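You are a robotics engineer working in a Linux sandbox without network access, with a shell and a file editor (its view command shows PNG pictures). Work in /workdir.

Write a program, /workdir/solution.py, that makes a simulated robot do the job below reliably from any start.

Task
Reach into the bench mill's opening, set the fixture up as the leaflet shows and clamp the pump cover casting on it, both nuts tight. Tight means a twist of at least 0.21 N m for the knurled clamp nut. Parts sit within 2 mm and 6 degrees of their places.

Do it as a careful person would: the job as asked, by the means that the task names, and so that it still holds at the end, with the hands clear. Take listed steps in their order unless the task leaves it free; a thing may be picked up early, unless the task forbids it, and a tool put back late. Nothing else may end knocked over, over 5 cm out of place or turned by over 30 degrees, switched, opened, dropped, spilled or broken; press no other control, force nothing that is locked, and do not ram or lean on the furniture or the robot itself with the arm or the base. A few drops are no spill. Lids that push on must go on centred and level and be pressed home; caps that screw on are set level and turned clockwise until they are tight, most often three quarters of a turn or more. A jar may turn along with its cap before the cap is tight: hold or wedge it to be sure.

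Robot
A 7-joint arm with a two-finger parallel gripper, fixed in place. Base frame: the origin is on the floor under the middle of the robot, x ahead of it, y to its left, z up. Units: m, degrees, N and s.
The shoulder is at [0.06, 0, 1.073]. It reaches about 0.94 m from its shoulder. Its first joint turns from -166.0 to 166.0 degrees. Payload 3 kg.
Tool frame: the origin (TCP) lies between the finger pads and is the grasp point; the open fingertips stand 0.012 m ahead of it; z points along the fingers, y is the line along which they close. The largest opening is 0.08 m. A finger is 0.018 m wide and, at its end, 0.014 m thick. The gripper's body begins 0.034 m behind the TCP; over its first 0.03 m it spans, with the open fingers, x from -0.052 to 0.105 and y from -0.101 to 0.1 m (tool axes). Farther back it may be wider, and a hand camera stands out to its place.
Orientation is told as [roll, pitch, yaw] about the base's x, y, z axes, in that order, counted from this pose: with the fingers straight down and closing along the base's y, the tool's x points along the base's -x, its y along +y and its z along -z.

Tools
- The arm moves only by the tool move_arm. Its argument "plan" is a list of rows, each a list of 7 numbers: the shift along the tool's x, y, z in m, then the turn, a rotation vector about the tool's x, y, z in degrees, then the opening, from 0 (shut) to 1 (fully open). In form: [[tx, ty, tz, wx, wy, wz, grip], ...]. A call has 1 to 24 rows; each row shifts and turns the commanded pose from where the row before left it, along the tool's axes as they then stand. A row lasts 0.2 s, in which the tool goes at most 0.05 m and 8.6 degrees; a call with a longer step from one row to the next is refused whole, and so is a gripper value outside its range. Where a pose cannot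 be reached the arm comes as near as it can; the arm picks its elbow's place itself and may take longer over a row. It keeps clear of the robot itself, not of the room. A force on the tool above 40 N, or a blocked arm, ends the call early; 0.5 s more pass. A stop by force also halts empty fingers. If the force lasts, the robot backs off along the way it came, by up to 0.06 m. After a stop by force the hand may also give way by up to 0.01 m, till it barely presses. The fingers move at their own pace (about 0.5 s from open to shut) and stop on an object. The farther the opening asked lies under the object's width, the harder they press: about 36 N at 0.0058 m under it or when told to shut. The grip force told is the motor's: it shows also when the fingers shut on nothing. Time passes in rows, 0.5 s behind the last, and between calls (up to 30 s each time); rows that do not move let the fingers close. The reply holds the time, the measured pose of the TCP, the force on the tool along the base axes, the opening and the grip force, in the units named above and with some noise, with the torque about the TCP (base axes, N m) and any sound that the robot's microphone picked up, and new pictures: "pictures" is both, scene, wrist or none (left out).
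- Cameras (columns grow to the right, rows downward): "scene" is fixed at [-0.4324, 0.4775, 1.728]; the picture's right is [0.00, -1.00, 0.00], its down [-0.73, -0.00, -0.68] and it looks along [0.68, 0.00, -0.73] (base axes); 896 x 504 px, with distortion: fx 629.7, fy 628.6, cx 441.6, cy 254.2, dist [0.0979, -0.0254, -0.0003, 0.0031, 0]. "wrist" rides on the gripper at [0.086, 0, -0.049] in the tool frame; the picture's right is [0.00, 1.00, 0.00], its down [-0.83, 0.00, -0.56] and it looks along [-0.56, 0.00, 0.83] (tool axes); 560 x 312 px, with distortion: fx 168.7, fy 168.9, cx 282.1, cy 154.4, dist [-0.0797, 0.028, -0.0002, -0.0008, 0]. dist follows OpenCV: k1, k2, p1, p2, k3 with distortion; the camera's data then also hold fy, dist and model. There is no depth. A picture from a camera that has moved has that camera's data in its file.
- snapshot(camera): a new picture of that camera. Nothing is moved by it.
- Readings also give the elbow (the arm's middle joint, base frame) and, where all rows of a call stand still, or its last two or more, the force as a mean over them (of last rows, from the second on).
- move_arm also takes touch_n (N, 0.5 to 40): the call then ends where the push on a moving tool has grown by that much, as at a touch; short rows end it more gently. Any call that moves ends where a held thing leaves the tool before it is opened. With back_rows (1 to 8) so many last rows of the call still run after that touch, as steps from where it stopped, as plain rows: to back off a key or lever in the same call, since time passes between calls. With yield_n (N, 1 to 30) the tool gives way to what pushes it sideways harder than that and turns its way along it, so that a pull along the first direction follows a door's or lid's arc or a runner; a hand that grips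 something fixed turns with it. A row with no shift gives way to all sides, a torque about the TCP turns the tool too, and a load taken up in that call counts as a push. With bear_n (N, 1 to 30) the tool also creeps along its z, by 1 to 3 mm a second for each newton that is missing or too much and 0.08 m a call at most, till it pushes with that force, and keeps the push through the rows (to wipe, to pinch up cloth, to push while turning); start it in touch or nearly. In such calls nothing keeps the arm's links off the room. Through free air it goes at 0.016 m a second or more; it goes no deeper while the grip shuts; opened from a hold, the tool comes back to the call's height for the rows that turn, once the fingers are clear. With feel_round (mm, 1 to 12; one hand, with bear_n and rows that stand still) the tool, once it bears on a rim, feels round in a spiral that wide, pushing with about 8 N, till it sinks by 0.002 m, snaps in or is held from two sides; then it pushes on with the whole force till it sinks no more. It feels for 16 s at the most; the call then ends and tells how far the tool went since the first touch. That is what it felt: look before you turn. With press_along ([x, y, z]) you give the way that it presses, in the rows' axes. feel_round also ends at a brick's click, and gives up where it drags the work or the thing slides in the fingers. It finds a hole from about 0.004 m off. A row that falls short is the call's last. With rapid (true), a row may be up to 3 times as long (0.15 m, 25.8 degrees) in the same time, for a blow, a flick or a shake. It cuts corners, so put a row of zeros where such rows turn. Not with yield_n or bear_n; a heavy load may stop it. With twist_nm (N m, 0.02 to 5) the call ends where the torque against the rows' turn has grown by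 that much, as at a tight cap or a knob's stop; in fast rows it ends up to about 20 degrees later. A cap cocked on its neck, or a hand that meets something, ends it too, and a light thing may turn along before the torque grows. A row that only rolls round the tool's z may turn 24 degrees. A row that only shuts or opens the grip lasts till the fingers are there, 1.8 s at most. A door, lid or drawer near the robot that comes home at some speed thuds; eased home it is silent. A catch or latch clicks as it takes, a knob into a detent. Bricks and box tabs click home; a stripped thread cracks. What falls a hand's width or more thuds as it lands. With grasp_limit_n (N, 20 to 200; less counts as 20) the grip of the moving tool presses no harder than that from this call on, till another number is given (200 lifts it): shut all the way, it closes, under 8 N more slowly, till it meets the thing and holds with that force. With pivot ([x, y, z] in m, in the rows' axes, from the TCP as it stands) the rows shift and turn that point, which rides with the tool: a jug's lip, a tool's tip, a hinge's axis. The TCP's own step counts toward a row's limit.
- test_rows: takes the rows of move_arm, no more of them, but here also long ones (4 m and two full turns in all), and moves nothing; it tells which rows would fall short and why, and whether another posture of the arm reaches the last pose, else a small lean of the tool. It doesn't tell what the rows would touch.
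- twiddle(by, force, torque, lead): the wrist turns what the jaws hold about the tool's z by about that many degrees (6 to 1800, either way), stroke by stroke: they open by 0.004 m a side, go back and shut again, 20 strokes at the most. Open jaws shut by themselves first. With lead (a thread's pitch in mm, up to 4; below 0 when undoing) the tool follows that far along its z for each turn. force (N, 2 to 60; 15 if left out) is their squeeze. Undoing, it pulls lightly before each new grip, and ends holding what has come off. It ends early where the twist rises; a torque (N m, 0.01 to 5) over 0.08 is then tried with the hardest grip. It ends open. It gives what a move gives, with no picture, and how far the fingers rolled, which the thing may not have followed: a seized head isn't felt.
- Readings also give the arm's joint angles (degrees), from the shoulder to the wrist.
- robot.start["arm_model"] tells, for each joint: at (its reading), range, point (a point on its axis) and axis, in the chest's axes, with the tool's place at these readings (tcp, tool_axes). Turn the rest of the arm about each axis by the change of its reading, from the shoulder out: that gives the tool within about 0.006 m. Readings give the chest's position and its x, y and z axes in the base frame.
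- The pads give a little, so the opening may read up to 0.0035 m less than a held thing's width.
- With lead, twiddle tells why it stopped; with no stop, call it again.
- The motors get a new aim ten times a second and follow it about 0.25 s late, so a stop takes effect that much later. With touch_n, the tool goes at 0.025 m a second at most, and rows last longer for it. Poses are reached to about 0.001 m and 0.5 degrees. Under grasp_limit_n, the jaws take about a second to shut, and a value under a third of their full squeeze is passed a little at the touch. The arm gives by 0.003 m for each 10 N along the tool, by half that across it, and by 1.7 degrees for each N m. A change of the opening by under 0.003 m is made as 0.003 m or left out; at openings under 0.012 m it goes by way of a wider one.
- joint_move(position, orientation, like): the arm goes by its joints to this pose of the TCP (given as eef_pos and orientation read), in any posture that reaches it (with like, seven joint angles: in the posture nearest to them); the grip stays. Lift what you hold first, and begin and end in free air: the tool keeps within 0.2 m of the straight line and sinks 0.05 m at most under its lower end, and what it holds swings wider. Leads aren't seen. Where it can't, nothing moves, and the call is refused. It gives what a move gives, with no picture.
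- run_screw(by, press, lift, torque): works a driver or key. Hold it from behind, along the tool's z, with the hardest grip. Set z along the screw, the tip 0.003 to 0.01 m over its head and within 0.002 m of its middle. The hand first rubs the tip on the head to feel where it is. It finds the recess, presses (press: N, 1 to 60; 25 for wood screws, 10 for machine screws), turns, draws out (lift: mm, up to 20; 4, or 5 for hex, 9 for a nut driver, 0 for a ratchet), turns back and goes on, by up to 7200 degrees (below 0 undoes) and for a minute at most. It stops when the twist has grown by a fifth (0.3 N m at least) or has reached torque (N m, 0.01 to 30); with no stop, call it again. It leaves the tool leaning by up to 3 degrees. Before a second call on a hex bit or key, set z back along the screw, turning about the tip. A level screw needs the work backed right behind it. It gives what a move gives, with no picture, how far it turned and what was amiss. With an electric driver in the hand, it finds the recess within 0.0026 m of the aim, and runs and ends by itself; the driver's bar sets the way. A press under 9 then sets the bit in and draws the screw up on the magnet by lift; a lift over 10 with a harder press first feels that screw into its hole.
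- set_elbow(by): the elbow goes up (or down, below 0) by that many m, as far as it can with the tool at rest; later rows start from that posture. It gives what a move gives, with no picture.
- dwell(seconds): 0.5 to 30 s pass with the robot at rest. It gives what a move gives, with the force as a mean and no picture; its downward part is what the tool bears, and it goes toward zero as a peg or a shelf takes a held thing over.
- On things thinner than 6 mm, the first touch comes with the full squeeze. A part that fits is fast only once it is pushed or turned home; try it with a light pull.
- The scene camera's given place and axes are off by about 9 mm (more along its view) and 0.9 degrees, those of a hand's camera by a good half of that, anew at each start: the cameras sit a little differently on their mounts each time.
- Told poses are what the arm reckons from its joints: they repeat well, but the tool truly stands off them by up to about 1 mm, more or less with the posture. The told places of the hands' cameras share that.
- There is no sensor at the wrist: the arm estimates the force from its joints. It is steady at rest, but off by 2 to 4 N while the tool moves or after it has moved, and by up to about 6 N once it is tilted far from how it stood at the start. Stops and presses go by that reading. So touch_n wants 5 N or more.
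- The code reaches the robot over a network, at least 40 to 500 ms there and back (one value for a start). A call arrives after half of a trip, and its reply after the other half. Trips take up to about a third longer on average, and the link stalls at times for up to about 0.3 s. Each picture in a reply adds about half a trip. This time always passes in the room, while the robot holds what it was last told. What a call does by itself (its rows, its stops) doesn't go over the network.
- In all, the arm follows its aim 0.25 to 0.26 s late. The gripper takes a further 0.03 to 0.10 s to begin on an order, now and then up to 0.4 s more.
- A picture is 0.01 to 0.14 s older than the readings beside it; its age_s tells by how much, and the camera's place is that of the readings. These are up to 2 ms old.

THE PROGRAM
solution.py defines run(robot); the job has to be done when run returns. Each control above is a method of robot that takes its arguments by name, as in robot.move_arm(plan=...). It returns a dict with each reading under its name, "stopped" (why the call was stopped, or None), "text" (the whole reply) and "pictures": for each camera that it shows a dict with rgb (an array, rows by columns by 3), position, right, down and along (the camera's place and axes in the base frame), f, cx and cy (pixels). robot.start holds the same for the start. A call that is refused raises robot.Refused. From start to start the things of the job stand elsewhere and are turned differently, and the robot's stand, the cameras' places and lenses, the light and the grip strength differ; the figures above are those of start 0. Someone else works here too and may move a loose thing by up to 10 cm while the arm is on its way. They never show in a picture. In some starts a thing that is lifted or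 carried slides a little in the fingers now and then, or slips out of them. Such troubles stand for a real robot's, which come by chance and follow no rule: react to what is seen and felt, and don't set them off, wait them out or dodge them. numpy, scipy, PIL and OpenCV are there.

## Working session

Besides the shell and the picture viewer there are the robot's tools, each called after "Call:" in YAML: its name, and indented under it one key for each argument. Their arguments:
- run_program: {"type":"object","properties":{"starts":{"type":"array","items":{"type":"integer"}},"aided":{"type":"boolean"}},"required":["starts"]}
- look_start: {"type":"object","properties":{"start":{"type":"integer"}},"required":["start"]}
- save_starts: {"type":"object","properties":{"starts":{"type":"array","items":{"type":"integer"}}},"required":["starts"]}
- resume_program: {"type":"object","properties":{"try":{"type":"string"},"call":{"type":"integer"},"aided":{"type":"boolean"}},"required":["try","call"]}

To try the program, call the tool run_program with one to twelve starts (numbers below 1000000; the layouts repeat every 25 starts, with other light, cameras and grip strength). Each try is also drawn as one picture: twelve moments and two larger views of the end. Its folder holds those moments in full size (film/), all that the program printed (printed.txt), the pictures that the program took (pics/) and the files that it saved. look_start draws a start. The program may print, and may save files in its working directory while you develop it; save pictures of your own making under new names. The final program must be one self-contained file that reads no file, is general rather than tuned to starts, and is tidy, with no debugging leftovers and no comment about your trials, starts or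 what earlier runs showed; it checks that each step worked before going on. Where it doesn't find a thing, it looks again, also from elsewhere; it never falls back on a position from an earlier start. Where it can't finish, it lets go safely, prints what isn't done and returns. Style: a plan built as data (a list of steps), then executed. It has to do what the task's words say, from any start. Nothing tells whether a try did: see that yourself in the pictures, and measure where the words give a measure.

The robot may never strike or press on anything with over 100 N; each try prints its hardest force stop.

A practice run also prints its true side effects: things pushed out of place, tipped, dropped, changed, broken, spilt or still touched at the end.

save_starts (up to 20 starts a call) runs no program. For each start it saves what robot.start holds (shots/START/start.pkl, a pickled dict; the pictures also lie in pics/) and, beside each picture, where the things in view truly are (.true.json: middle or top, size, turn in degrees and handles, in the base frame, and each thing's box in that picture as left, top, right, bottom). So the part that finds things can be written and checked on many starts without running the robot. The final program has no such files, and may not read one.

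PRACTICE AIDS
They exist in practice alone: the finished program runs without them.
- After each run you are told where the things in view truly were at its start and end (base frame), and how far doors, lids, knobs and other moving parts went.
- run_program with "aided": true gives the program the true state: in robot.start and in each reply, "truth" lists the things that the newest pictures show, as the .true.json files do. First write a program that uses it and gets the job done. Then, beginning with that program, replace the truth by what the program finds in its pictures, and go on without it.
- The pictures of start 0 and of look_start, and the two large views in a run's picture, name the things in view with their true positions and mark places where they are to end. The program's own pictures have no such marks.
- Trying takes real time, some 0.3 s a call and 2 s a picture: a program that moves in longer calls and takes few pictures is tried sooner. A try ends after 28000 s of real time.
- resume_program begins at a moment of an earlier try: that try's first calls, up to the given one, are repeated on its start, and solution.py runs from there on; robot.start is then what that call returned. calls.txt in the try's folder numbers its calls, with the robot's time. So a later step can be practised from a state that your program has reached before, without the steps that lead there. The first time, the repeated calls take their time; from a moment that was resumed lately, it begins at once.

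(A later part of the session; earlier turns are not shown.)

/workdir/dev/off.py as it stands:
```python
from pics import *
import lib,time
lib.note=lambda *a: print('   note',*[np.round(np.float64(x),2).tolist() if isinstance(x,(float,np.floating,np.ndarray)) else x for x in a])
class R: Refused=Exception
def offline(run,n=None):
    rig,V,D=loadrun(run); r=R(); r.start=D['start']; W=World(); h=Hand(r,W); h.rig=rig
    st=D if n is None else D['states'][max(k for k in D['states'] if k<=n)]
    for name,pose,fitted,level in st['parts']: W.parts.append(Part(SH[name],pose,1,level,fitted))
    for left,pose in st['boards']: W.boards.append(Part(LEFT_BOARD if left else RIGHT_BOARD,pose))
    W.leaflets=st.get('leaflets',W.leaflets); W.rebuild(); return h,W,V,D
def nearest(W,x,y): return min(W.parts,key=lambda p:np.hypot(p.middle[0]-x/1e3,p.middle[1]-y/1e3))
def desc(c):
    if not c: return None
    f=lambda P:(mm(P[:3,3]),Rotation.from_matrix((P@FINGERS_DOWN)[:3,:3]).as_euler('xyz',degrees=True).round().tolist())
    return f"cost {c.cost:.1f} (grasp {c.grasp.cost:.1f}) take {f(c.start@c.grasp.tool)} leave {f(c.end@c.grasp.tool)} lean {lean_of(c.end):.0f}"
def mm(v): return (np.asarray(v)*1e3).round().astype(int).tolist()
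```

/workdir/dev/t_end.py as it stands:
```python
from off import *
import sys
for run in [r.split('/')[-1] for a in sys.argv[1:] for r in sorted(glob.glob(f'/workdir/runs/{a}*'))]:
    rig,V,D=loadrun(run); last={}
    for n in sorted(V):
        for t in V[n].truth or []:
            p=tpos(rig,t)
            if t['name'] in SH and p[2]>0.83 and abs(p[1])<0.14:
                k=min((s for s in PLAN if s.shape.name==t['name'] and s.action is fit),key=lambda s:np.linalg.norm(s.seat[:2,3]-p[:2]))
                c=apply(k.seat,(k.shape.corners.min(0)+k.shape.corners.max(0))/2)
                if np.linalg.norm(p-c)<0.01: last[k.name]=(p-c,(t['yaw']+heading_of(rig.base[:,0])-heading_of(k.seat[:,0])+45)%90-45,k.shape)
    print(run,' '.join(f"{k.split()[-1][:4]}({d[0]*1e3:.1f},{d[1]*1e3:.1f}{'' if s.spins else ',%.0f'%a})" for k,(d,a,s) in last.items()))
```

```bash
cd /workdir/dev; python t_end.py 027; ./lg 027_start127 425 520 170
```

```text
027_start125 pad(0.4,0.5) pad(0.4,0.7) pad(0.1,0.6) pin(0.3,0.6) pin(0.3,0.5) post(0.4,0.5) post(0.4,0.6) cast(0.2,0.7,0) clam(1.1,2.0,0) clam(0.4,-0.1,0) wash(0.4,0.8) wash(0.4,1.7) stud(0.4,0.8) stud(0.4,0.3)
027_start126 pad(-0.0,-1.6) pad(-0.1,-1.4) pad(0.4,-0.8) pin(0.6,-0.7) pin(0.6,-0.8) post(0.7,-0.8) post(-0.1,-1.5) cast(0.4,-0.7,-0) clam(0.0,-0.8,-0) clam(1.3,-0.8,-0) wash(0.7,-0.5) wash(-0.1,-1.8) stud(0.0,-1.2) stud(0.6,-1.0)
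027_start127 pad(0.8,-0.1) pad(1.8,0.8) pad(1.4,0.6) pin(1.5,0.7) pin(2.4,-0.1) post(0.7,-0.0) post(-0.1,-1.4) cast(2.2,0.1,1) clam(1.4,-0.0,2) clam(1.2,0.8,-2) wash(0.7,0.3) wash(1.9,0.5) stud(0.7,0.3) stud(1.9,0.5)
027_start128 pad(1.2,-0.5) pad(1.0,-0.4) pad(0.8,-0.3) pin(1.1,-0.3) pin(0.9,-0.4) post(1.4,-0.5) post(0.8,-0.4) cast(1.6,0.4,-0) clam(0.6,-0.5,-0) clam(0.2,-0.4,-0) wash(1.3,-0.2) wash(0.2,-1.4) stud(0.6,-0.9) stud(0.9,-0.7)
027_start129 pad(1.0,-0.6) pad(0.7,-0.6) pad(0.9,-0.5) pin(1.0,-1.5) pin(0.8,-1.5) post(1.2,-0.6) post(0.5,-0.6) cast(1.6,-1.5,-0) clam(1.1,-0.6,-0) clam(-0.4,-0.6,-0) wash(1.1,-1.6) wash(0.6,-1.6) stud(1.1,-0.6) stud(0.6,-0.6)
027_start130 pad(-0.4,-0.5) pad(-0.5,-0.5) pad(-0.4,-0.5) pin(-0.4,-0.5) pin(-0.4,-0.5) post(-0.4,-0.5) post(-0.5,-0.5) cast(-0.7,-0.4,-0) clam(0.6,-0.5,-0) clam(0.5,-0.5,-0) wash(0.6,-0.5) wash(-0.5,-0.5) stud(-0.4,-0.5) stud(-0.5,-0.5)
027_start131 pad(0.6,-1.3) pad(-0.4,-0.5) pad(-0.5,-0.4) pin(-0.2,-0.4) pin(1.0,-0.5) post(0.0,-0.6) post(0.2,-1.2) cast(0.2,0.3,2) clam(0.6,-0.6,-0) clam(-1.2,-1.9,-0) wash(0.6,-1.0) wash(0.2,-0.1) stud(0.6,-1.0) stud(-0.5,-0.8)
027_start132 pad(-0.1,-0.2) pad(-0.5,-0.2) pad(-0.3,-0.0) pin(-0.2,-0.1) pin(-0.4,-0.1) post(0.1,-0.2) post(-0.7,-0.2) cast(0.4,-0.0,-0) clam(-0.0,-0.2,-0) clam(-1.6,-1.2,-0) wash(-0.0,-0.2) wash(-0.6,-0.2) stud(-0.0,-0.2) stud(-0.6,-0.2)
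027_start133 pad(-0.1,0.5) pad(0.1,0.7) pad(-0.3,0.5) pin(-0.2,0.6) pin(-0.0,0.5) post(-0.3,0.6) post(0.2,0.6) cast(-0.2,0.7,0) clam(1.2,-0.1,0) clam(-0.5,0.6,0) wash(0.5,0.2) wash(-0.5,1.0) stud(0.5,0.2) stud(0.2,0.3)
027_start134 pad(-0.4,-1.0) pad(-0.7,-0.9) pad(-0.1,-0.1) pin(-0.5,-0.8) pin(-0.8,-0.9) post(-0.2,-1.0) post(-0.9,-0.9) cast(-0.1,-0.1,-0) clam(0.4,0.4,-0) clam(-0.1,-0.9,-1) wash(-0.3,-0.7) wash(-0.8,-1.2) stud(-0.3,-0.7) stud(-0.8,-1.2)
027_start135 pad(-0.0,0.1) pad(0.4,1.0) pad(0.3,1.0) pin(0.6,1.0) pin(0.4,0.9) post(0.1,0.1) post(-0.5,0.2) cast(0.3,1.0,-0) clam(0.8,0.1,-0) clam(0.3,0.2,-0) wash(0.8,1.1) wash(0.3,0.6) stud(0.1,0.4) stud(0.3,0.6)
027_start136 pad(-0.7,0.1) pad(-0.8,0.3) pad(-1.0,0.2) pin(-0.8,0.3) pin(-0.9,0.1) post(-0.6,0.1) post(-0.9,0.2) cast(-0.3,-0.4,-0) clam(0.0,0.1,-0) clam(-0.9,-0.5,-0) wash(-0.7,0.4) wash(-1.6,0.6) stud(-0.7,0.4) stud(-0.9,-0.1)
425 {plan: 1} p=[59.5,-390.5,744.7] o=[-0.2,0.1,-30.5] F=[-1.2,-1.8,1.5] gap=23.8 
426 {plan: 4} p=[59.4,-390.4,774.5] o=[-0.2,0.1,-30.5] F=[-1.4,-0.7,-4.0] gap=23.8 
427 J p=[59.4,-390.4,794.1] o=[-0.2,0.1,-30.5] F=[-0.5,-2.1,-1.3] gap=23.8 
428 J p=[-100.1,-239.1,894.9] o=[-0.1,0.0,-0.1] F=[-1.1,-1.6,-2.8] gap=23.8 
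429 J p=[-0.5,-87.1,936.0] o=[-0.2,0.2,90.1] F=[-1.6,-0.3,-2.6] gap=23.8 
430 J p=[-0.3,-87.5,916.3] o=[-0.2,0.2,90.0] F=[-1.6,-1.3,-0.6] gap=23.8 
   # hold strap clamp 0.82 [0.45,0.45,0.28,0.2] 0.76
   # truehold [-0.27,-1.47,-0.26] tilt 0 believed 0.18 
432 {plan: 1,touch_n: 8} p=[-0.2,-87.4,916.5] o=[-0.2,0.2,90.0] F=[-1.6,-1.3,-0.6] gap=23.8 
433 {plan: 24,touch_n: 6} p=[0.4,-87.2,880.6] o=[-0.4,0.5,90.0] F=[-0.1,-1.8,0.2] gap=23.8 STOP 22 touch
434 {bear_n: 10,pa,plan: 2,feel_round: 3} p=[0.2,-86.7,878.2] o=[-0.5,0.2,89.5] F=[-1.9,-2.3,0.8] gap=23.8 STOP 2: it sank and bears again,or is held from two sides
435 {bear_n: 10,pa,plan: 2,feel_round: 3} p=[0.1,-86.7,878.2] o=[-1.3,-0.0,89.4] F=[-1.2,-2.5,-2.9] gap=23.8 STOP 2: it sank and bears again,or is held from two sides
436 {plan: 10} p=[0.5,-86.8,915.9] o=[-1.4,0.1,89.4] F=[-0.9,-1.2,-1.7] gap=23.8 
437 J p=[0.2,-86.8,916.4] o=[-0.3,0.0,90.4] F=[-1.3,0.1,-1.4] gap=23.8 
   # hold strap clamp 0.82 [0.17,0.18,0.18,0.19] 5.12
   # PRINT right strap clamp: the strap clamp has shifted in the fingers
439 {plan: 6,touch_n: 15} p=[0.1,-87.0,936.8] o=[-0.3,0.0,90.4] F=[0.1,-2.4,-1.0] gap=23.8 
440 J p=[-70.0,-87.2,956.3] o=[-0.2,0.0,90.4] F=[-1.1,-0.5,-1.1] gap=23.8 
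441 J p=[-0.2,-329.7,859.9] o=[0.0,-0.1,-44.4] F=[-2.1,-1.1,-2.6] gap=23.8 
442 J p=[69.6,-329.0,764.4] o=[-0.2,-0.2,-44.4] F=[-0.5,-2.3,-0.6] gap=23.8 
443 {plan: 20,touch_n: 6} p=[70.2,-329.7,745.0] o=[-0.3,-0.4,-44.4] F=[-1.9,-2.1,3.0] gap=23.8 STOP 13 touch
444 {plan: 1} p=[69.7,-329.6,744.8] o=[-0.3,-0.3,-44.4] F=[-2.3,-1.3,2.1] gap=36.7 
445 {plan: 5} p=[69.9,-329.7,790.1] o=[-0.2,-0.4,-44.4] F=[-1.3,-1.5,-0.6] gap=36.7 
446 J p=[95.1,-375.0,810.2] o=[0.2,0.0,-59.9] F=[-2.4,-2.6,0.2] gap=36.7 
448 J p=[74.3,-320.3,792.3] o=[0.2,0.1,80.1] F=[-1.3,-1.3,0.2] gap=36.7 
   # plan strap clamp [70.21,-330.21,736.0] 0.0 0.66 1.34
450 {plan: 1} p=[74.3,-320.3,792.3] o=[0.2,0.1,80.0] F=[-1.3,-1.5,0.3] gap=36.7 
451 J p=[74.2,-320.1,811.5] o=[0.3,0.1,80.0] F=[-1.2,-1.2,1.2] gap=36.7 
452 J p=[-100.1,-325.2,841.6] o=[0.0,-0.2,-0.0] F=[-0.1,-2.0,-0.4] gap=36.7 
453 J p=[69.9,-330.0,809.2] o=[0.0,0.3,-44.6] F=[-2.0,-1.6,0.4] gap=36.7 
454 J p=[70.2,-330.5,789.6] o=[0.0,0.2,-44.5] F=[-3.3,-1.0,1.3] gap=36.7 
   # last 1.0 0.63 0.51
456 {plan: 1,touch_n: 8} p=[70.3,-330.4,769.6] o=[0.0,0.2,-44.5] F=[-2.0,-2.4,0.6] gap=36.7 
457 {plan: 9,touch_n: 7} p=[70.2,-330.5,744.0] o=[0.0,0.2,-44.5] F=[-1.3,-1.6,1.2] gap=36.7 
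458 {plan: 1} p=[70.1,-330.5,744.1] o=[0.0,0.2,-44.5] F=[-1.4,-2.3,1.6] gap=23.8 
459 {plan: 4} p=[70.0,-330.4,774.3] o=[0.0,0.2,-44.5] F=[-1.3,-1.3,-0.4] gap=23.8 
460 J p=[0.1,-330.4,860.3] o=[0.0,0.2,-44.5] F=[-1.1,-1.1,-1.2] gap=23.8 
461 J p=[-69.9,-87.4,935.7] o=[0.2,0.4,90.1] F=[0.9,-1.3,-2.0] gap=23.8 
462 J p=[0.3,-86.7,916.6] o=[0.2,0.4,90.0] F=[-0.4,-2.0,-0.9] gap=23.8 
   # hold strap clamp 0.82 [0.45,0.44,0.35,0.17] 0.61
   # truehold [-0.19,-1.46,0.19] tilt 0 believed 0.34 
464 {plan: 1,touch_n: 8} p=[0.1,-86.7,916.4] o=[0.2,0.4,90.0] F=[-3.3,-0.5,-0.6] gap=23.8 
465 {plan: 24,touch_n: 6} p=[0.6,-87.3,880.8] o=[0.2,0.4,90.0] F=[-1.9,-2.1,-0.4] gap=23.8 STOP 21 touch
466 {bear_n: 10,pa,plan: 2,feel_round: 3} p=[0.5,-86.4,877.1] o=[-0.2,1.3,90.3] F=[-2.1,-4.2,2.1] gap=23.8 STOP 2: it sank and bears again,or is held from two sides
467 {bear_n: 10,pa,plan: 2,feel_round: 3} p=[0.8,-86.5,876.4] o=[-0.6,1.3,91.0] F=[-2.5,-1.5,1.1] gap=23.8 STOP 2: it sank and bears again,or is held from two sides
468 {plan: 1} p=[0.7,-86.5,876.4] o=[-0.6,1.2,91.0] F=[-2.9,-1.2,1.1] gap=36.7 
469 {plan: 5} p=[0.3,-86.7,921.5] o=[-0.6,1.2,91.0] F=[0.2,-1.5,0.5] gap=36.7 
471 J p=[-2.6,-84.6,912.4] o=[0.2,-14.8,160.1] F=[-1.3,-1.5,0.3] gap=36.7 
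   # seat strap clamp 0.29 [0.17,0.27,0.0] 0.0 False
   # STEP left washer cpu 216.69
473 J p=[-2.5,-84.4,932.1] o=[0.2,-14.8,160.0] F=[-1.0,-1.4,0.7] gap=36.7 
474 J p=[-100.3,121.5,909.2] o=[0.0,0.2,0.3] F=[-1.8,-2.8,1.0] gap=36.7 
475 J p=[-178.0,328.2,825.8] o=[-0.1,17.0,-120.3] F=[-0.8,-1.8,2.1] gap=36.7 
476 J p=[-178.1,328.1,805.8] o=[-0.1,17.0,-120.2] F=[-1.1,-2.3,2.0] gap=36.7 
478 J p=[-158.6,350.7,831.9] o=[0.3,-15.0,160.0] F=[-1.5,-2.2,0.7] gap=36.7 
479 J p=[-158.5,351.0,812.5] o=[0.2,-15.0,160.2] F=[-1.7,-0.9,1.4] gap=36.7 
   # plan thick washer [-163.79,349.11,755.5] 0.0 0.61 1.24
481 {plan: 1} p=[-158.8,350.7,812.4] o=[0.2,-15.0,160.2] F=[-2.7,-1.4,1.3] gap=41.0 
482 J p=[-163.7,349.0,810.7] o=[0.1,0.2,-0.9] F=[-2.6,-1.5,-0.4] gap=41.0 
   # last 1.0 0.39 0.3
484 {plan: 1,touch_n: 8} p=[-163.4,349.2,790.6] o=[0.1,0.2,-0.8] F=[-2.6,-2.2,0.5] gap=41.0 
485 {plan: 9,touch_n: 7} p=[-163.7,349.2,764.7] o=[0.1,0.2,-0.8] F=[-2.6,-0.9,1.3] gap=41.0 
486 {plan: 1} p=[-163.7,349.2,764.8] o=[0.1,0.2,-1.3] F=[-2.1,-1.6,1.4] gap=22.0 
487 {plan: 4} p=[-163.6,349.2,795.4] o=[0.1,0.2,-1.3] F=[-3.3,0.1,-0.1] gap=22.0 
488 J p=[0.3,86.1,933.8] o=[0.1,0.3,90.0] F=[-3.0,-0.5,1.4] gap=22.0 
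489 J p=[0.2,86.3,913.5] o=[0.1,0.3,90.5] F=[-2.2,-1.1,0.4] gap=22.0 
   # hold thick washer 0.73 [0.42,0.3,0.28,0.2] -1.01
   # truehold [-0.42,-1.49,-0.87] tilt 2 believed 0.15 
491 {plan: 1,touch_n: 8} p=[0.2,86.3,913.5] o=[0.0,0.3,90.5] F=[-2.3,-1.1,0.4] gap=22.0 
492 {plan: 18,touch_n: 6} p=[0.1,85.8,880.6] o=[0.1,0.3,90.5] F=[-1.9,-1.6,1.6] gap=22.0 STOP 18 touch
493 {plan: 1} p=[0.0,85.7,880.5] o=[0.1,0.3,90.5] F=[-2.1,-1.7,1.0] gap=34.9 
494 {plan: 5} p=[-0.3,86.5,925.8] o=[0.0,0.3,90.5] F=[-1.1,-0.9,-0.1] gap=34.9 
496 J p=[4.0,85.7,922.0] o=[-0.1,-15.2,20.1] F=[-2.3,-0.5,1.9] gap=34.9 
   # seat thick washer 0.6 [-0.34,-0.25,0.0] 0.0 False
   # STEP right washer cpu 219.48
498 J p=[3.6,85.9,941.5] o=[-0.1,-15.1,20.2] F=[-0.4,-1.2,1.0] gap=34.9 
499 J p=[-157.1,315.7,805.2] o=[-0.1,17.1,79.8] F=[-0.3,-2.5,-1.0] gap=34.9 
501 J p=[-155.7,282.1,811.2] o=[0.0,0.0,-39.9] F=[-2.0,-1.8,-0.7] gap=34.9 
   # plan thick washer [-163.43,288.99,755.5] 0.0 0.49 1.24
503 {plan: 1} p=[-155.8,282.1,811.1] o=[-0.1,0.0,-39.8] F=[-2.4,-2.0,-0.3] gap=41.0 
504 J p=[-163.7,289.2,810.5] o=[0.0,-0.2,72.0] F=[-1.5,-0.9,1.5] gap=41.0 
   # last 1.0 0.34 1.48
506 {plan: 1,touch_n: 8} p=[-163.4,289.5,790.4] o=[-0.0,-0.2,71.9] F=[-1.8,-2.9,3.2] gap=41.0 
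507 {plan: 9,touch_n: 7} p=[-163.0,289.8,765.7] o=[-0.0,-0.2,71.9] F=[-2.4,-1.4,0.8] gap=41.0 
508 {plan: 1} p=[-163.2,289.7,765.7] o=[-0.0,-0.2,71.9] F=[-2.1,-1.4,1.1] gap=20.5 
509 {plan: 4} p=[-163.1,289.3,795.1] o=[-0.0,-0.2,71.9] F=[-1.8,-1.3,0.8] gap=20.5 
510 J p=[-163.3,289.5,814.8] o=[-0.0,-0.2,71.9] F=[-1.1,-1.9,0.7] gap=20.5 
511 J p=[-100.3,101.9,904.7] o=[0.1,-0.2,0.3] F=[-1.1,-1.0,0.8] gap=20.5 
512 J p=[-0.2,-85.8,935.2] o=[0.0,-0.2,89.7] F=[-1.5,-0.4,1.3] gap=20.5 
513 J p=[-0.4,-85.8,915.0] o=[0.0,-0.1,89.7] F=[-0.6,-0.9,1.8] gap=20.5 
   # hold thick washer 0.68 [0.52,0.28,0.15,0.15] -1.96
   # truehold [-0.55,-1.8,-1.49] tilt 2 believed 0.09 
515 {plan: 1,touch_n: 8} p=[-0.4,-85.7,915.1] o=[0.0,-0.1,89.7] F=[-0.4,-0.8,1.2] gap=20.5 
516 {plan: 18,touch_n: 6} p=[0.6,-85.4,887.1] o=[0.0,-0.1,89.7] F=[-1.7,-1.0,1.5] gap=20.5 STOP 18 touch
517 {bear_n: 10,pa,plan: 6} p=[0.6,-85.3,886.9] o=[-0.2,0.0,89.7] F=[-2.8,-0.9,10.8] gap=20.5 
518 {plan: 1} p=[0.6,-85.3,886.9] o=[-0.2,0.0,89.6] F=[-1.2,-0.8,0.7] gap=33.5 
519 {plan: 5} p=[-0.3,-85.5,927.3] o=[-0.2,0.0,89.7] F=[-2.5,-0.9,0.6] gap=33.5 
```

```bash
cd /workdir/dev; cat src/a_head.py src/b_model.py src/k_work.py src/l_job.py
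```

```text
"""Sets up the pump cover fixture in the bench mill and clamps the casting on it.

All poses are 4 x 4 matrices in the station frame: its origin is on the floor under
the point midway between the fixture's studs, x points into the mill, y to the left.
A part's own frame has its origin in the middle of its foot and z along its axis.
"""
import re
from contextlib import suppress
from dataclasses import dataclass, field
from functools import cached_property, lru_cache, partial
from itertools import product

import cv2
import numpy as np
from scipy import ndimage
from scipy.optimize import least_squares
from scipy.spatial import ConvexHull, cKDTree
from scipy.spatial.transform import Rotation

# ---------------------------------------------------------------- the station

BENCH_Z, BOARD_Z, TRAY_Z, PLATE_Z, STUD_TOP = 0.730, 0.745, 0.760, 0.835, 0.8895
BENCH_FRONT, BENCH_RIGHT = -0.257, -0.43
MILL_SIDE, WALL = 0.205, 0.010
# The chip tray, its lip, the saddle, the way cover, the table and the fixture plate:
# the span in x, half the width and the span in z of each.
MILL_BLOCKS = [((-0.157, 0.5), MILL_SIDE, (BENCH_Z, TRAY_Z)),
               ((-0.157, -0.150), MILL_SIDE, (TRAY_Z, 0.790)),
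               ((-0.1025, 0.0875), 0.110, (TRAY_Z, 0.785)),
               ((0.0775, 0.5), 0.075, (TRAY_Z, 0.805)),
               ((-0.0925, 0.0775), 0.171, (0.785, 0.815)),
               ((-0.076, 0.060), 0.146, (0.815, PLATE_Z))]
WALL_PROFILE = [(-0.155, 0.73), (-0.155, 0.804), (0.085, 0.861), (0.14, 0.97), (0.17, 1.2), (0.17, 1.6)]
# The leaflet's stand: the nearest that its lower right corner gets, its heading, and its face.
LEAFLET_CORNER, LEAFLET_HEADING = (0.165, 0.230, BENCH_Z), 14
LEAFLET_FACE = np.array([(0, 0, 0), (0.150, 0, 0.260), (0.150, 0.42, 0.260), (0, 0.42, 0)])
PAD_HOLES = [(0.0, 0.051), (0.0, -0.051), (-0.045, 0.0)]
PIN_HOLES = [(-0.036, 0.036), (-0.036, -0.036)]
POST_HOLES = [(0.0, 0.116), (0.0, -0.116)]
STUDS = [(0.0, 0.086), (0.0, -0.086)]
RINGS = np.array([(x, y, PLATE_Z + 0.0007) for x, y in PAD_HOLES + PIN_HOLES + POST_HOLES])
SPIGOT_LENGTH = 0.010
RING_RADII = (0.0053, 0.011)
WASHER_PEGS = [(-0.0856, 0.03, 0.023), (-0.0856, -0.03, 0.023)]

# ---------------------------------------------------------------- the robot

STRAIGHT_ELBOW = 28.0
FULL_OPENING, SHUT = 0.08, 0.003
FINGERTIP = 0.012

# ---------------------------------------------------------------- handling one part

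SEEN_SCORE, HELD_SCORE = 0.25, 0.22
SLIDING = np.array([0.0003, 0.0005, 0.01, 1e-6, 1e-6, 1e-6])
STILL = [[0.0] * 7] * 2


def others_than(world, part):
    return [other for other in world.parts if other is not part]


def look_again(hand, part):
    """Measures a loose part from close by."""
    found = examine(hand, part.shape, part.middle, others_than(hand.world, part), [part])
    if found.score < CLOSE_SCORE - 0.04:
        raise Lost(f"the {part.shape.name} is no longer where it was", part)
    part.pose, part.score, part.level = found.pose, found.score, found.level


def widest_opening(hand, pose, width, without):
    """The opening for passing round a part that leaves the most room on both sides of the fingers."""
    spares = np.arange(0.005, 0.0181, 0.001)
    rooms = [min(spare / 2, *hand.world.hand_room(backed_off([pose] * 2, np.c_[[0.004, 0.02]]),
                                                  width + spare, without)) for spare in spares]
    return width + spares[np.argmax(np.round(rooms, 4))]


def last_look(hand, part, pose):
    """A part's pose as checked from where the hand stands, if it shows from there."""
    matcher = Matcher(hand.world, part.shape, [hand.look()], others_than(hand.world, part))
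    if matcher.share(pose) < 0.55:
        return pose
    seen = matcher.refine(pose, LEVEL, [0.003, 0.0])
    if part.shape.spins:
        seen = seen @ turn(Z, heading_of((inverse(seen) @ pose)[:, 0]))
    note("last", matcher.share(pose), matcher.score(seen), gap_between(seen, pose)[0] * 1e3)
    if matcher.score(seen) < SEEN_SCORE or gap_between(seen, pose)[0] > 0.004:
        raise Trouble(f"the {part.shape.name} does not lie as it did")
    return between(pose, seen, 2)[0]


def descend(hand, goal, leeway=0.003):
    """Brings the hand down from just above a pose that is close to things."""
    hand.line(backed_off(goal, 0.025), touch_n=8)
    hand.line(goal, step=0.003, touch_n=7)
    if gap_between(hand.pose, goal)[0] > leeway:
        hand.world.snags.append(goal)
        raise Trouble("the hand met something on its way down")


def take(hand, part, carry):
    """Picks a part up."""
    grasp = carry.grasp
    hand.set_opening(widest_opening(hand, carry.start @ grasp.tool, grasp.width, (part,)))
    hand.travel(backed_off(carry.start @ grasp.tool, APPROACH))
    pose = last_look(hand, part, carry.start)
    descend(hand, pose @ grasp.tool)
    in_hand = inverse(hand.pose) @ pose
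    hand.set_opening(0.0)
    if hand.opening < SHUT and part.score < PLAIN_SCORE and not grasp.rough:
        hand.world.mirages.append(part)
        raise Lost(f"there was no {part.shape.name} between the fingers", part)
    if hand.opening < SHUT or not (grasp.rough or -0.004 < hand.opening - grasp.width < 0.002):
        hand.world.snags.append(pose @ grasp.tool)
        raise Trouble(f"the fingers did not close on the {part.shape.name} as they should")
    centring = inverse(grasp.tool)[1, 3] - in_hand[1, 3]
    hand.held, hand.held_width, hand.in_hand = part, hand.opening + 0.001, shift(0, centring, 0) @ in_hand
    hand.line(shift(0, 0, 0.03) @ hand.commanded, step=0.01)


def shove(hand, part, stroke):
    """Draws a part over the surface that it lies on."""
    hand.set_opening(0.0 if stroke.pressing else FULL_OPENING)
    hand.travel(backed_off(stroke.start, APPROACH))
    descend(hand, stroke.start, leeway=0.005)
    if stroke.pressing:
        hand.press(plan=STILL * 4)
        pulled = shift(stroke.end[:3, 3] - stroke.start[:3, 3]) @ hand.commanded
        hand.press(plan=hand.rows_to(between(hand.commanded, pulled, 24)))
    else:
        hand.line(stroke.end, step=0.004, touch_n=15)
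    part.pose = shift(*(hand.pose - stroke.start)[:2, 3], 0) @ part.pose
    hand.line(backed_off(hand.commanded, APPROACH), step=0.01)
    hand.set_opening(0.04)


def check_hold(hand):
    """Looks whether the held part still lies between the fingers as it did, and notes a slide."""
    part, view = hand.held, hand.look()
    matcher = Matcher(hand.world, part.shape, [view])
    believed, closing = view.tool @ hand.in_hand, view.tool[:3, 1]
    down = unit(closing * closing[2] - Z)
    axes = np.c_[np.cross(closing, down), closing, down]
    poses = [matcher.refine(shift(slide * down) @ believed, SLIDING, [0.002, 0.0, 0.0], axes)
             for slide in (0.0, 0.003, 0.006, 0.009)]
    scores = [matcher.score(pose) for pose in poses]
    slide = (poses[np.argmax(scores)] - believed)[:3, 3] @ down
    note("hold", part.shape.name, matcher.share(believed), np.array(scores), slide * 1e3)
    unseen = max(scores) < HELD_SCORE and matcher.share(believed) > 0.3
    if unseen or abs(hand.opening + 0.001 - hand.held_width) > 0.003:
        raise Trouble(f"the {part.shape.name} has shifted in the fingers")
    if slide > 0.004 and max(scores) > 1.35 * scores[0]:
        hand.in_hand = inverse(view.tool) @ shift(slide * down) @ believed


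def bring_over(hand, end, height):
    """Carries the held part to a height over the pose in which it is to be left."""
    over = shift(0, 0, height) @ end
    hand.travel(over @ inverse(hand.in_hand))
    check_hold(hand)
    hand.line(over @ inverse(hand.in_hand), touch_n=8)


def height_over(hand, end):
    return (hand.pose @ hand.in_hand)[2, 3] - end[2, 3]


def lower(hand, end, beyond):
    """Lowers the held part gently until it touches, or is a little beyond a pose."""
    hand.line(shift(0, 0, -beyond) @ end @ inverse(hand.in_hand), step=0.002, touch_n=6)


def let_go(hand):
    """Opens the fingers where they are and draws them back."""
    part, hand.held = hand.held, None
    part.pose = hand.pose @ hand.in_hand
    hand.set_opening(min(widest_opening(hand, hand.pose, hand.opening + 0.001, (part,)), hand.opening + 0.013))
    hand.line(backed_off(hand.commanded, APPROACH), step=0.01)


def put_down(hand, end, beyond=0.004):
    hand.travel(shift(0, 0, 0.02) @ end @ inverse(hand.in_hand))
    lower(hand, end, beyond)
    let_go(hand)


def work_home(hand, end, lead_in):
    """Lowers the held part into its place, feeling round for the fit; gives whether it is home."""
    entered = min(lead_in - 0.004, 0.006)
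    for spiral in (3, 6):
        bring_over(hand, end, lead_in + 0.012)
        lower(hand, end, 0.001)
        for _ in range(3):
            before = height_over(hand, end)
            if before < 0.0015:
                return True
            if before < entered:
                hand.press(plan=STILL * 3)
            else:
                hand.press(plan=STILL, feel_round=spiral)
            if height_over(hand, end) > before - 0.001:
                break
        if height_over(hand, end) < entered:
            return True
        hand.line(shift(0, 0, lead_in + 0.012 - height_over(hand, end)) @ hand.commanded, step=0.004)
    return False


def sits_at(hand, part, pose):
    """Whether a pose is what best explains pictures of a part from two or three sides."""
    shape, world = part.shape, hand.world
    middle, views = apply(pose, shape.middle), [hand.look()]
    for _ in range(2):
        views.append(hand.look_at(middle, 0.12, away_from=middle - views[-1].eye, steepest=40))
        found = match(world, shape, middle, views, others_than(world, part), [Part(shape, pose, level=True)])
        turned = not shape.spins and gap_between(found.pose, pose)[1] > 4
        note("seat", shape.name, found.score, (found.middle - middle) * 1e3, lean_of(found.pose), turned)
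        if found.score > SEEN_SCORE and alike(shape, found.pose, pose, 0.003, 6) and not turned:
            part.pose = pose
            return True
    if found.score > SEEN_SCORE:
        part.pose, part.level = found.pose, found.level
    return False


# ---------------------------------------------------------------- the steps

NUT_TORQUE, TIGHT_ENOUGH = 0.4, 0.3
THREAD_PITCH, THREAD_LENGTH = 1.25, 0.008
ATTEMPTS = 10


def loose_parts(hand, shape):
    """The parts of a shape that are still to be fitted, those with the most room first."""
    def room(part):
        on_fixture = part.middle[2] > PLATE_Z
        return hand.world.part_room(part, shift(0, 0, 0.02) @ part.pose)[0] - lean_of(part.pose) / 5000 + on_fixture
    return sorted((p for p in hand.world.parts if p.shape is shape and not p.fitted), key=room)[::-1]


def move_aside(hand, part, aside):
    """Moves a part into the open by the surest means that will do; gives whether one did."""
    carry = plan_tidying(Planner(hand, part), aside) or plan_moving(hand, part)
    stroke = (not carry or carry.grasp.doubt > 0.5) and plan_shoving(hand, part)
    note("tidy", carry and carry.grasp.rough, carry and carry.grasp.doubt, carry and carry.cost, carry and lean_of(carry.end), stroke and stroke.pressing, stroke and stroke.cost)
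    if stroke:
        shove(hand, part, stroke)
    elif carry:
        take(hand, part, carry)
        put_down(hand, carry.end)
    return bool(stroke or carry)


def clear_way(hand, part):
    """Moves aside a loose part that is in the way of another; gives whether there was one."""
    near = [p for p in others_than(hand.world, part) if not p.fitted and p.distance(part.middle) < 0.11]
    near.sort(key=lambda p: (not plan_tidying(Planner(hand, part, [p]), aside=True), p.distance(part.middle)))
    for other in near:
        look_again(hand, other)
        if move_aside(hand, other, aside=True):
            return True
    return False


def fetch(hand, step):
    """Takes a part so that it can go straight to its place, tidying first where that is needed."""
    for _ in range(10):
        parts = loose_parts(hand, step.shape)
        if not parts:
            raise Lost(f"no loose {step.shape.name} has been found")
        for part in parts:
            look_again(hand, part)
            carry = Planner(hand, part, centred=True).carry_to(spins_of(step.shape, step.seat))
            note("plan", part.shape.name, part.middle * 1e3, lean_of(part.pose), part.score, carry and carry.cost)
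            if carry:
                take(hand, part, carry)
                return part, carry.end
        if not (any(move_aside(hand, part, aside=False) for part in parts)
                or any(clear_way(hand, part) for part in parts)):
            raise Lost(f"no way was found to take the {step.shape.name}", parts[0])
    raise Trouble(f"the {step.shape.name} could not be set upright")


def fit(hand, step):
    """Puts a part into its place on the fixture."""
    part, end = fetch(hand, step)
    if not work_home(hand, end, step.lead_in):
        raise Trouble(f"the {step.shape.name} would not go home")
    let_go(hand)
    part.fitted = sits_at(hand, part, step.seat)
    if not part.fitted:
        raise Trouble(f"the {step.shape.name} does not sit in its place")


def twist_reached(stopped):
    """The torque that a reason for the end of twiddling vouches for."""
    told = re.search(r"at about ([\d.]+) N m", stopped)
    return NUT_TORQUE if "torque asked for" in stopped else float(told[1]) if told else 0.0


def tighten(hand, step):
    """Runs a nut down its stud until the twist says that it is tight."""
    nut = min((p for p in hand.world.parts if p.shape is NUT), key=lambda p: gap_between(p.pose, step.seat)[0])
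    place, stopped = step.seat[:3, 3] + 0.021 * Z, None
    hand.set_opening(NUT.grips[0, 2] + 0.012)
    hand.travel(hand_at(place + 0.035 * Z))
    for _ in range(8):
        if hand.line(hand_at(place, heading_of(-hand.pose[:, 0])), step=0.003, touch_n=8):
            raise Trouble("the hand met something on its way to the nut")
        stopped = hand.call("twiddle", by=1800, force=15, torque=NUT_TORQUE, lead=THREAD_PITCH)
        if stopped:
            break
    hand.line(backed_off(hand.commanded, APPROACH), step=0.01)
    if twist_reached(stopped or "") < TIGHT_ENOUGH:
        raise Trouble(f"the nut did not come tight: {stopped}")
    if not sits_at(hand, nut, step.seat):
        raise Trouble("the nut is not down on its washer")


@dataclass
class Step:
    """An action on a part, its pose afterward, and how far above that it meets the fixture."""
    name: str
    action: callable
    shape: Shape
    seat: np.ndarray
    lead_in: float = 0.0


def seat(xy, height, heading=0.0):
    return shift(*xy, PLATE_Z + height) @ turn(Z, heading)


SIDES = ("left", "right")
PLAN = [
    *[Step(f"{where} rest pad", fit, PAD, seat(xy, -0.010), 0.010)
      for where, xy in zip((*SIDES, "front"), PAD_HOLES)],
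    *[Step(f"{side} locating pin", fit, PIN, seat(xy, -0.010), 0.010) for side, xy in zip(SIDES, PIN_HOLES)],
    *[Step(f"{side} heel post", fit, POST, seat(xy, -0.010), 0.010) for side, xy in zip(SIDES, POST_HOLES)],
    Step("casting", fit, CASTING, seat((-0.0075, 0), 0.014), 0.017),
    *[Step(f"{side} strap clamp", fit, CLAMP, seat((0, y), 0.022, heading), 0.033)
      for side, y, heading in zip(SIDES, (0.087, -0.087), (-90, 90))],
    *[Step(f"{side} washer", fit, WASHER, seat(xy, 0.034), 0.021) for side, xy in zip(SIDES, STUDS)],
    *[Step(f"{side} nut on its stud", fit, NUT, seat(xy, 0.039 + THREAD_LENGTH), 0.008)
      for side, xy in zip(SIDES, STUDS)],
    *[Step(f"{side} nut tight", tighten, NUT, seat(xy, 0.039)) for side, xy in zip(SIDES, STUDS)],
]


def put_aside(hand):
    """Puts the held part down in the open, or failing that right under the hand."""
    part = hand.held
    hand.line(shift(0, 0, 0.02) @ hand.commanded, step=0.004, touch_n=15)
    part.pose = hand.pose @ hand.in_hand
    ends, costs = open_places(hand, part)
    costs += stand_costs(hand, ends @ inverse(hand.in_hand), hand.held_width + 0.005, (part,))
    for k in np.argsort(costs)[:min(4, np.isfinite(costs).sum())]:
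        try:
            return put_down(hand, ends[k], beyond=0.02)
        except Lost:
            raise
        except Trouble:
            continue
    hand.line(shift(0, 0, BENCH_Z - hand.pose[2, 3]) @ hand.commanded, step=0.003, touch_n=6)
    let_go(hand)


def make_safe(hand):
    """Leaves the hand empty, open and in free air."""
    if hand.held:
        put_aside(hand)
    else:
        hand.set_opening(hand.opening + 0.008 * (hand.grip == 0))
        hand.line(backed_off(hand.commanded, 0.03), step=0.005, touch_n=15)


def recover(hand, trouble, afresh):
    """Frees the hand and finds what has been lost, or afresh all parts that lie about."""
    world = hand.world
    make_safe(hand)
    if afresh:
        world.parts = [part for part in world.parts if part.fitted or part.middle[2] > PLATE_Z]
    if isinstance(trouble, Lost):
        world.parts = others_than(world, trouble.part)
    if afresh or isinstance(trouble, Lost):
        take_stock(hand)


def carry_out(hand, step):
    """Does a step, mending what goes wrong on the way."""
    trouble = None
    for attempt in range(ATTEMPTS):
        try:
            if trouble:
                recover(hand, trouble, afresh=attempt % 4 == 0)
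            step.action(hand, step)
            return
        except Trouble as error:
            trouble = error
            print(f"{step.name}: {error}")
    raise GiveUp(str(trouble))


def run(robot):
    hand, to_do = Hand(robot, World()), list(PLAN)
    try:
        take_bearings(hand)
        take_stock(hand)
        while to_do:
            carry_out(hand, to_do[0])
            to_do.pop(0)
        print("The fixture is set up and the casting is clamped.")
    except (GiveUp, Trouble) as reason:
        print(f"Stopped: {reason}. Not done: {', '.join(step.name for step in to_do)}.")
    try:
        make_safe(hand)
        hand.travel(hand_at((-0.2, 0.0, 1.0)))
    except (GiveUp, Trouble) as reason:
        print(f"The arm stays where it is: {reason}.")
```

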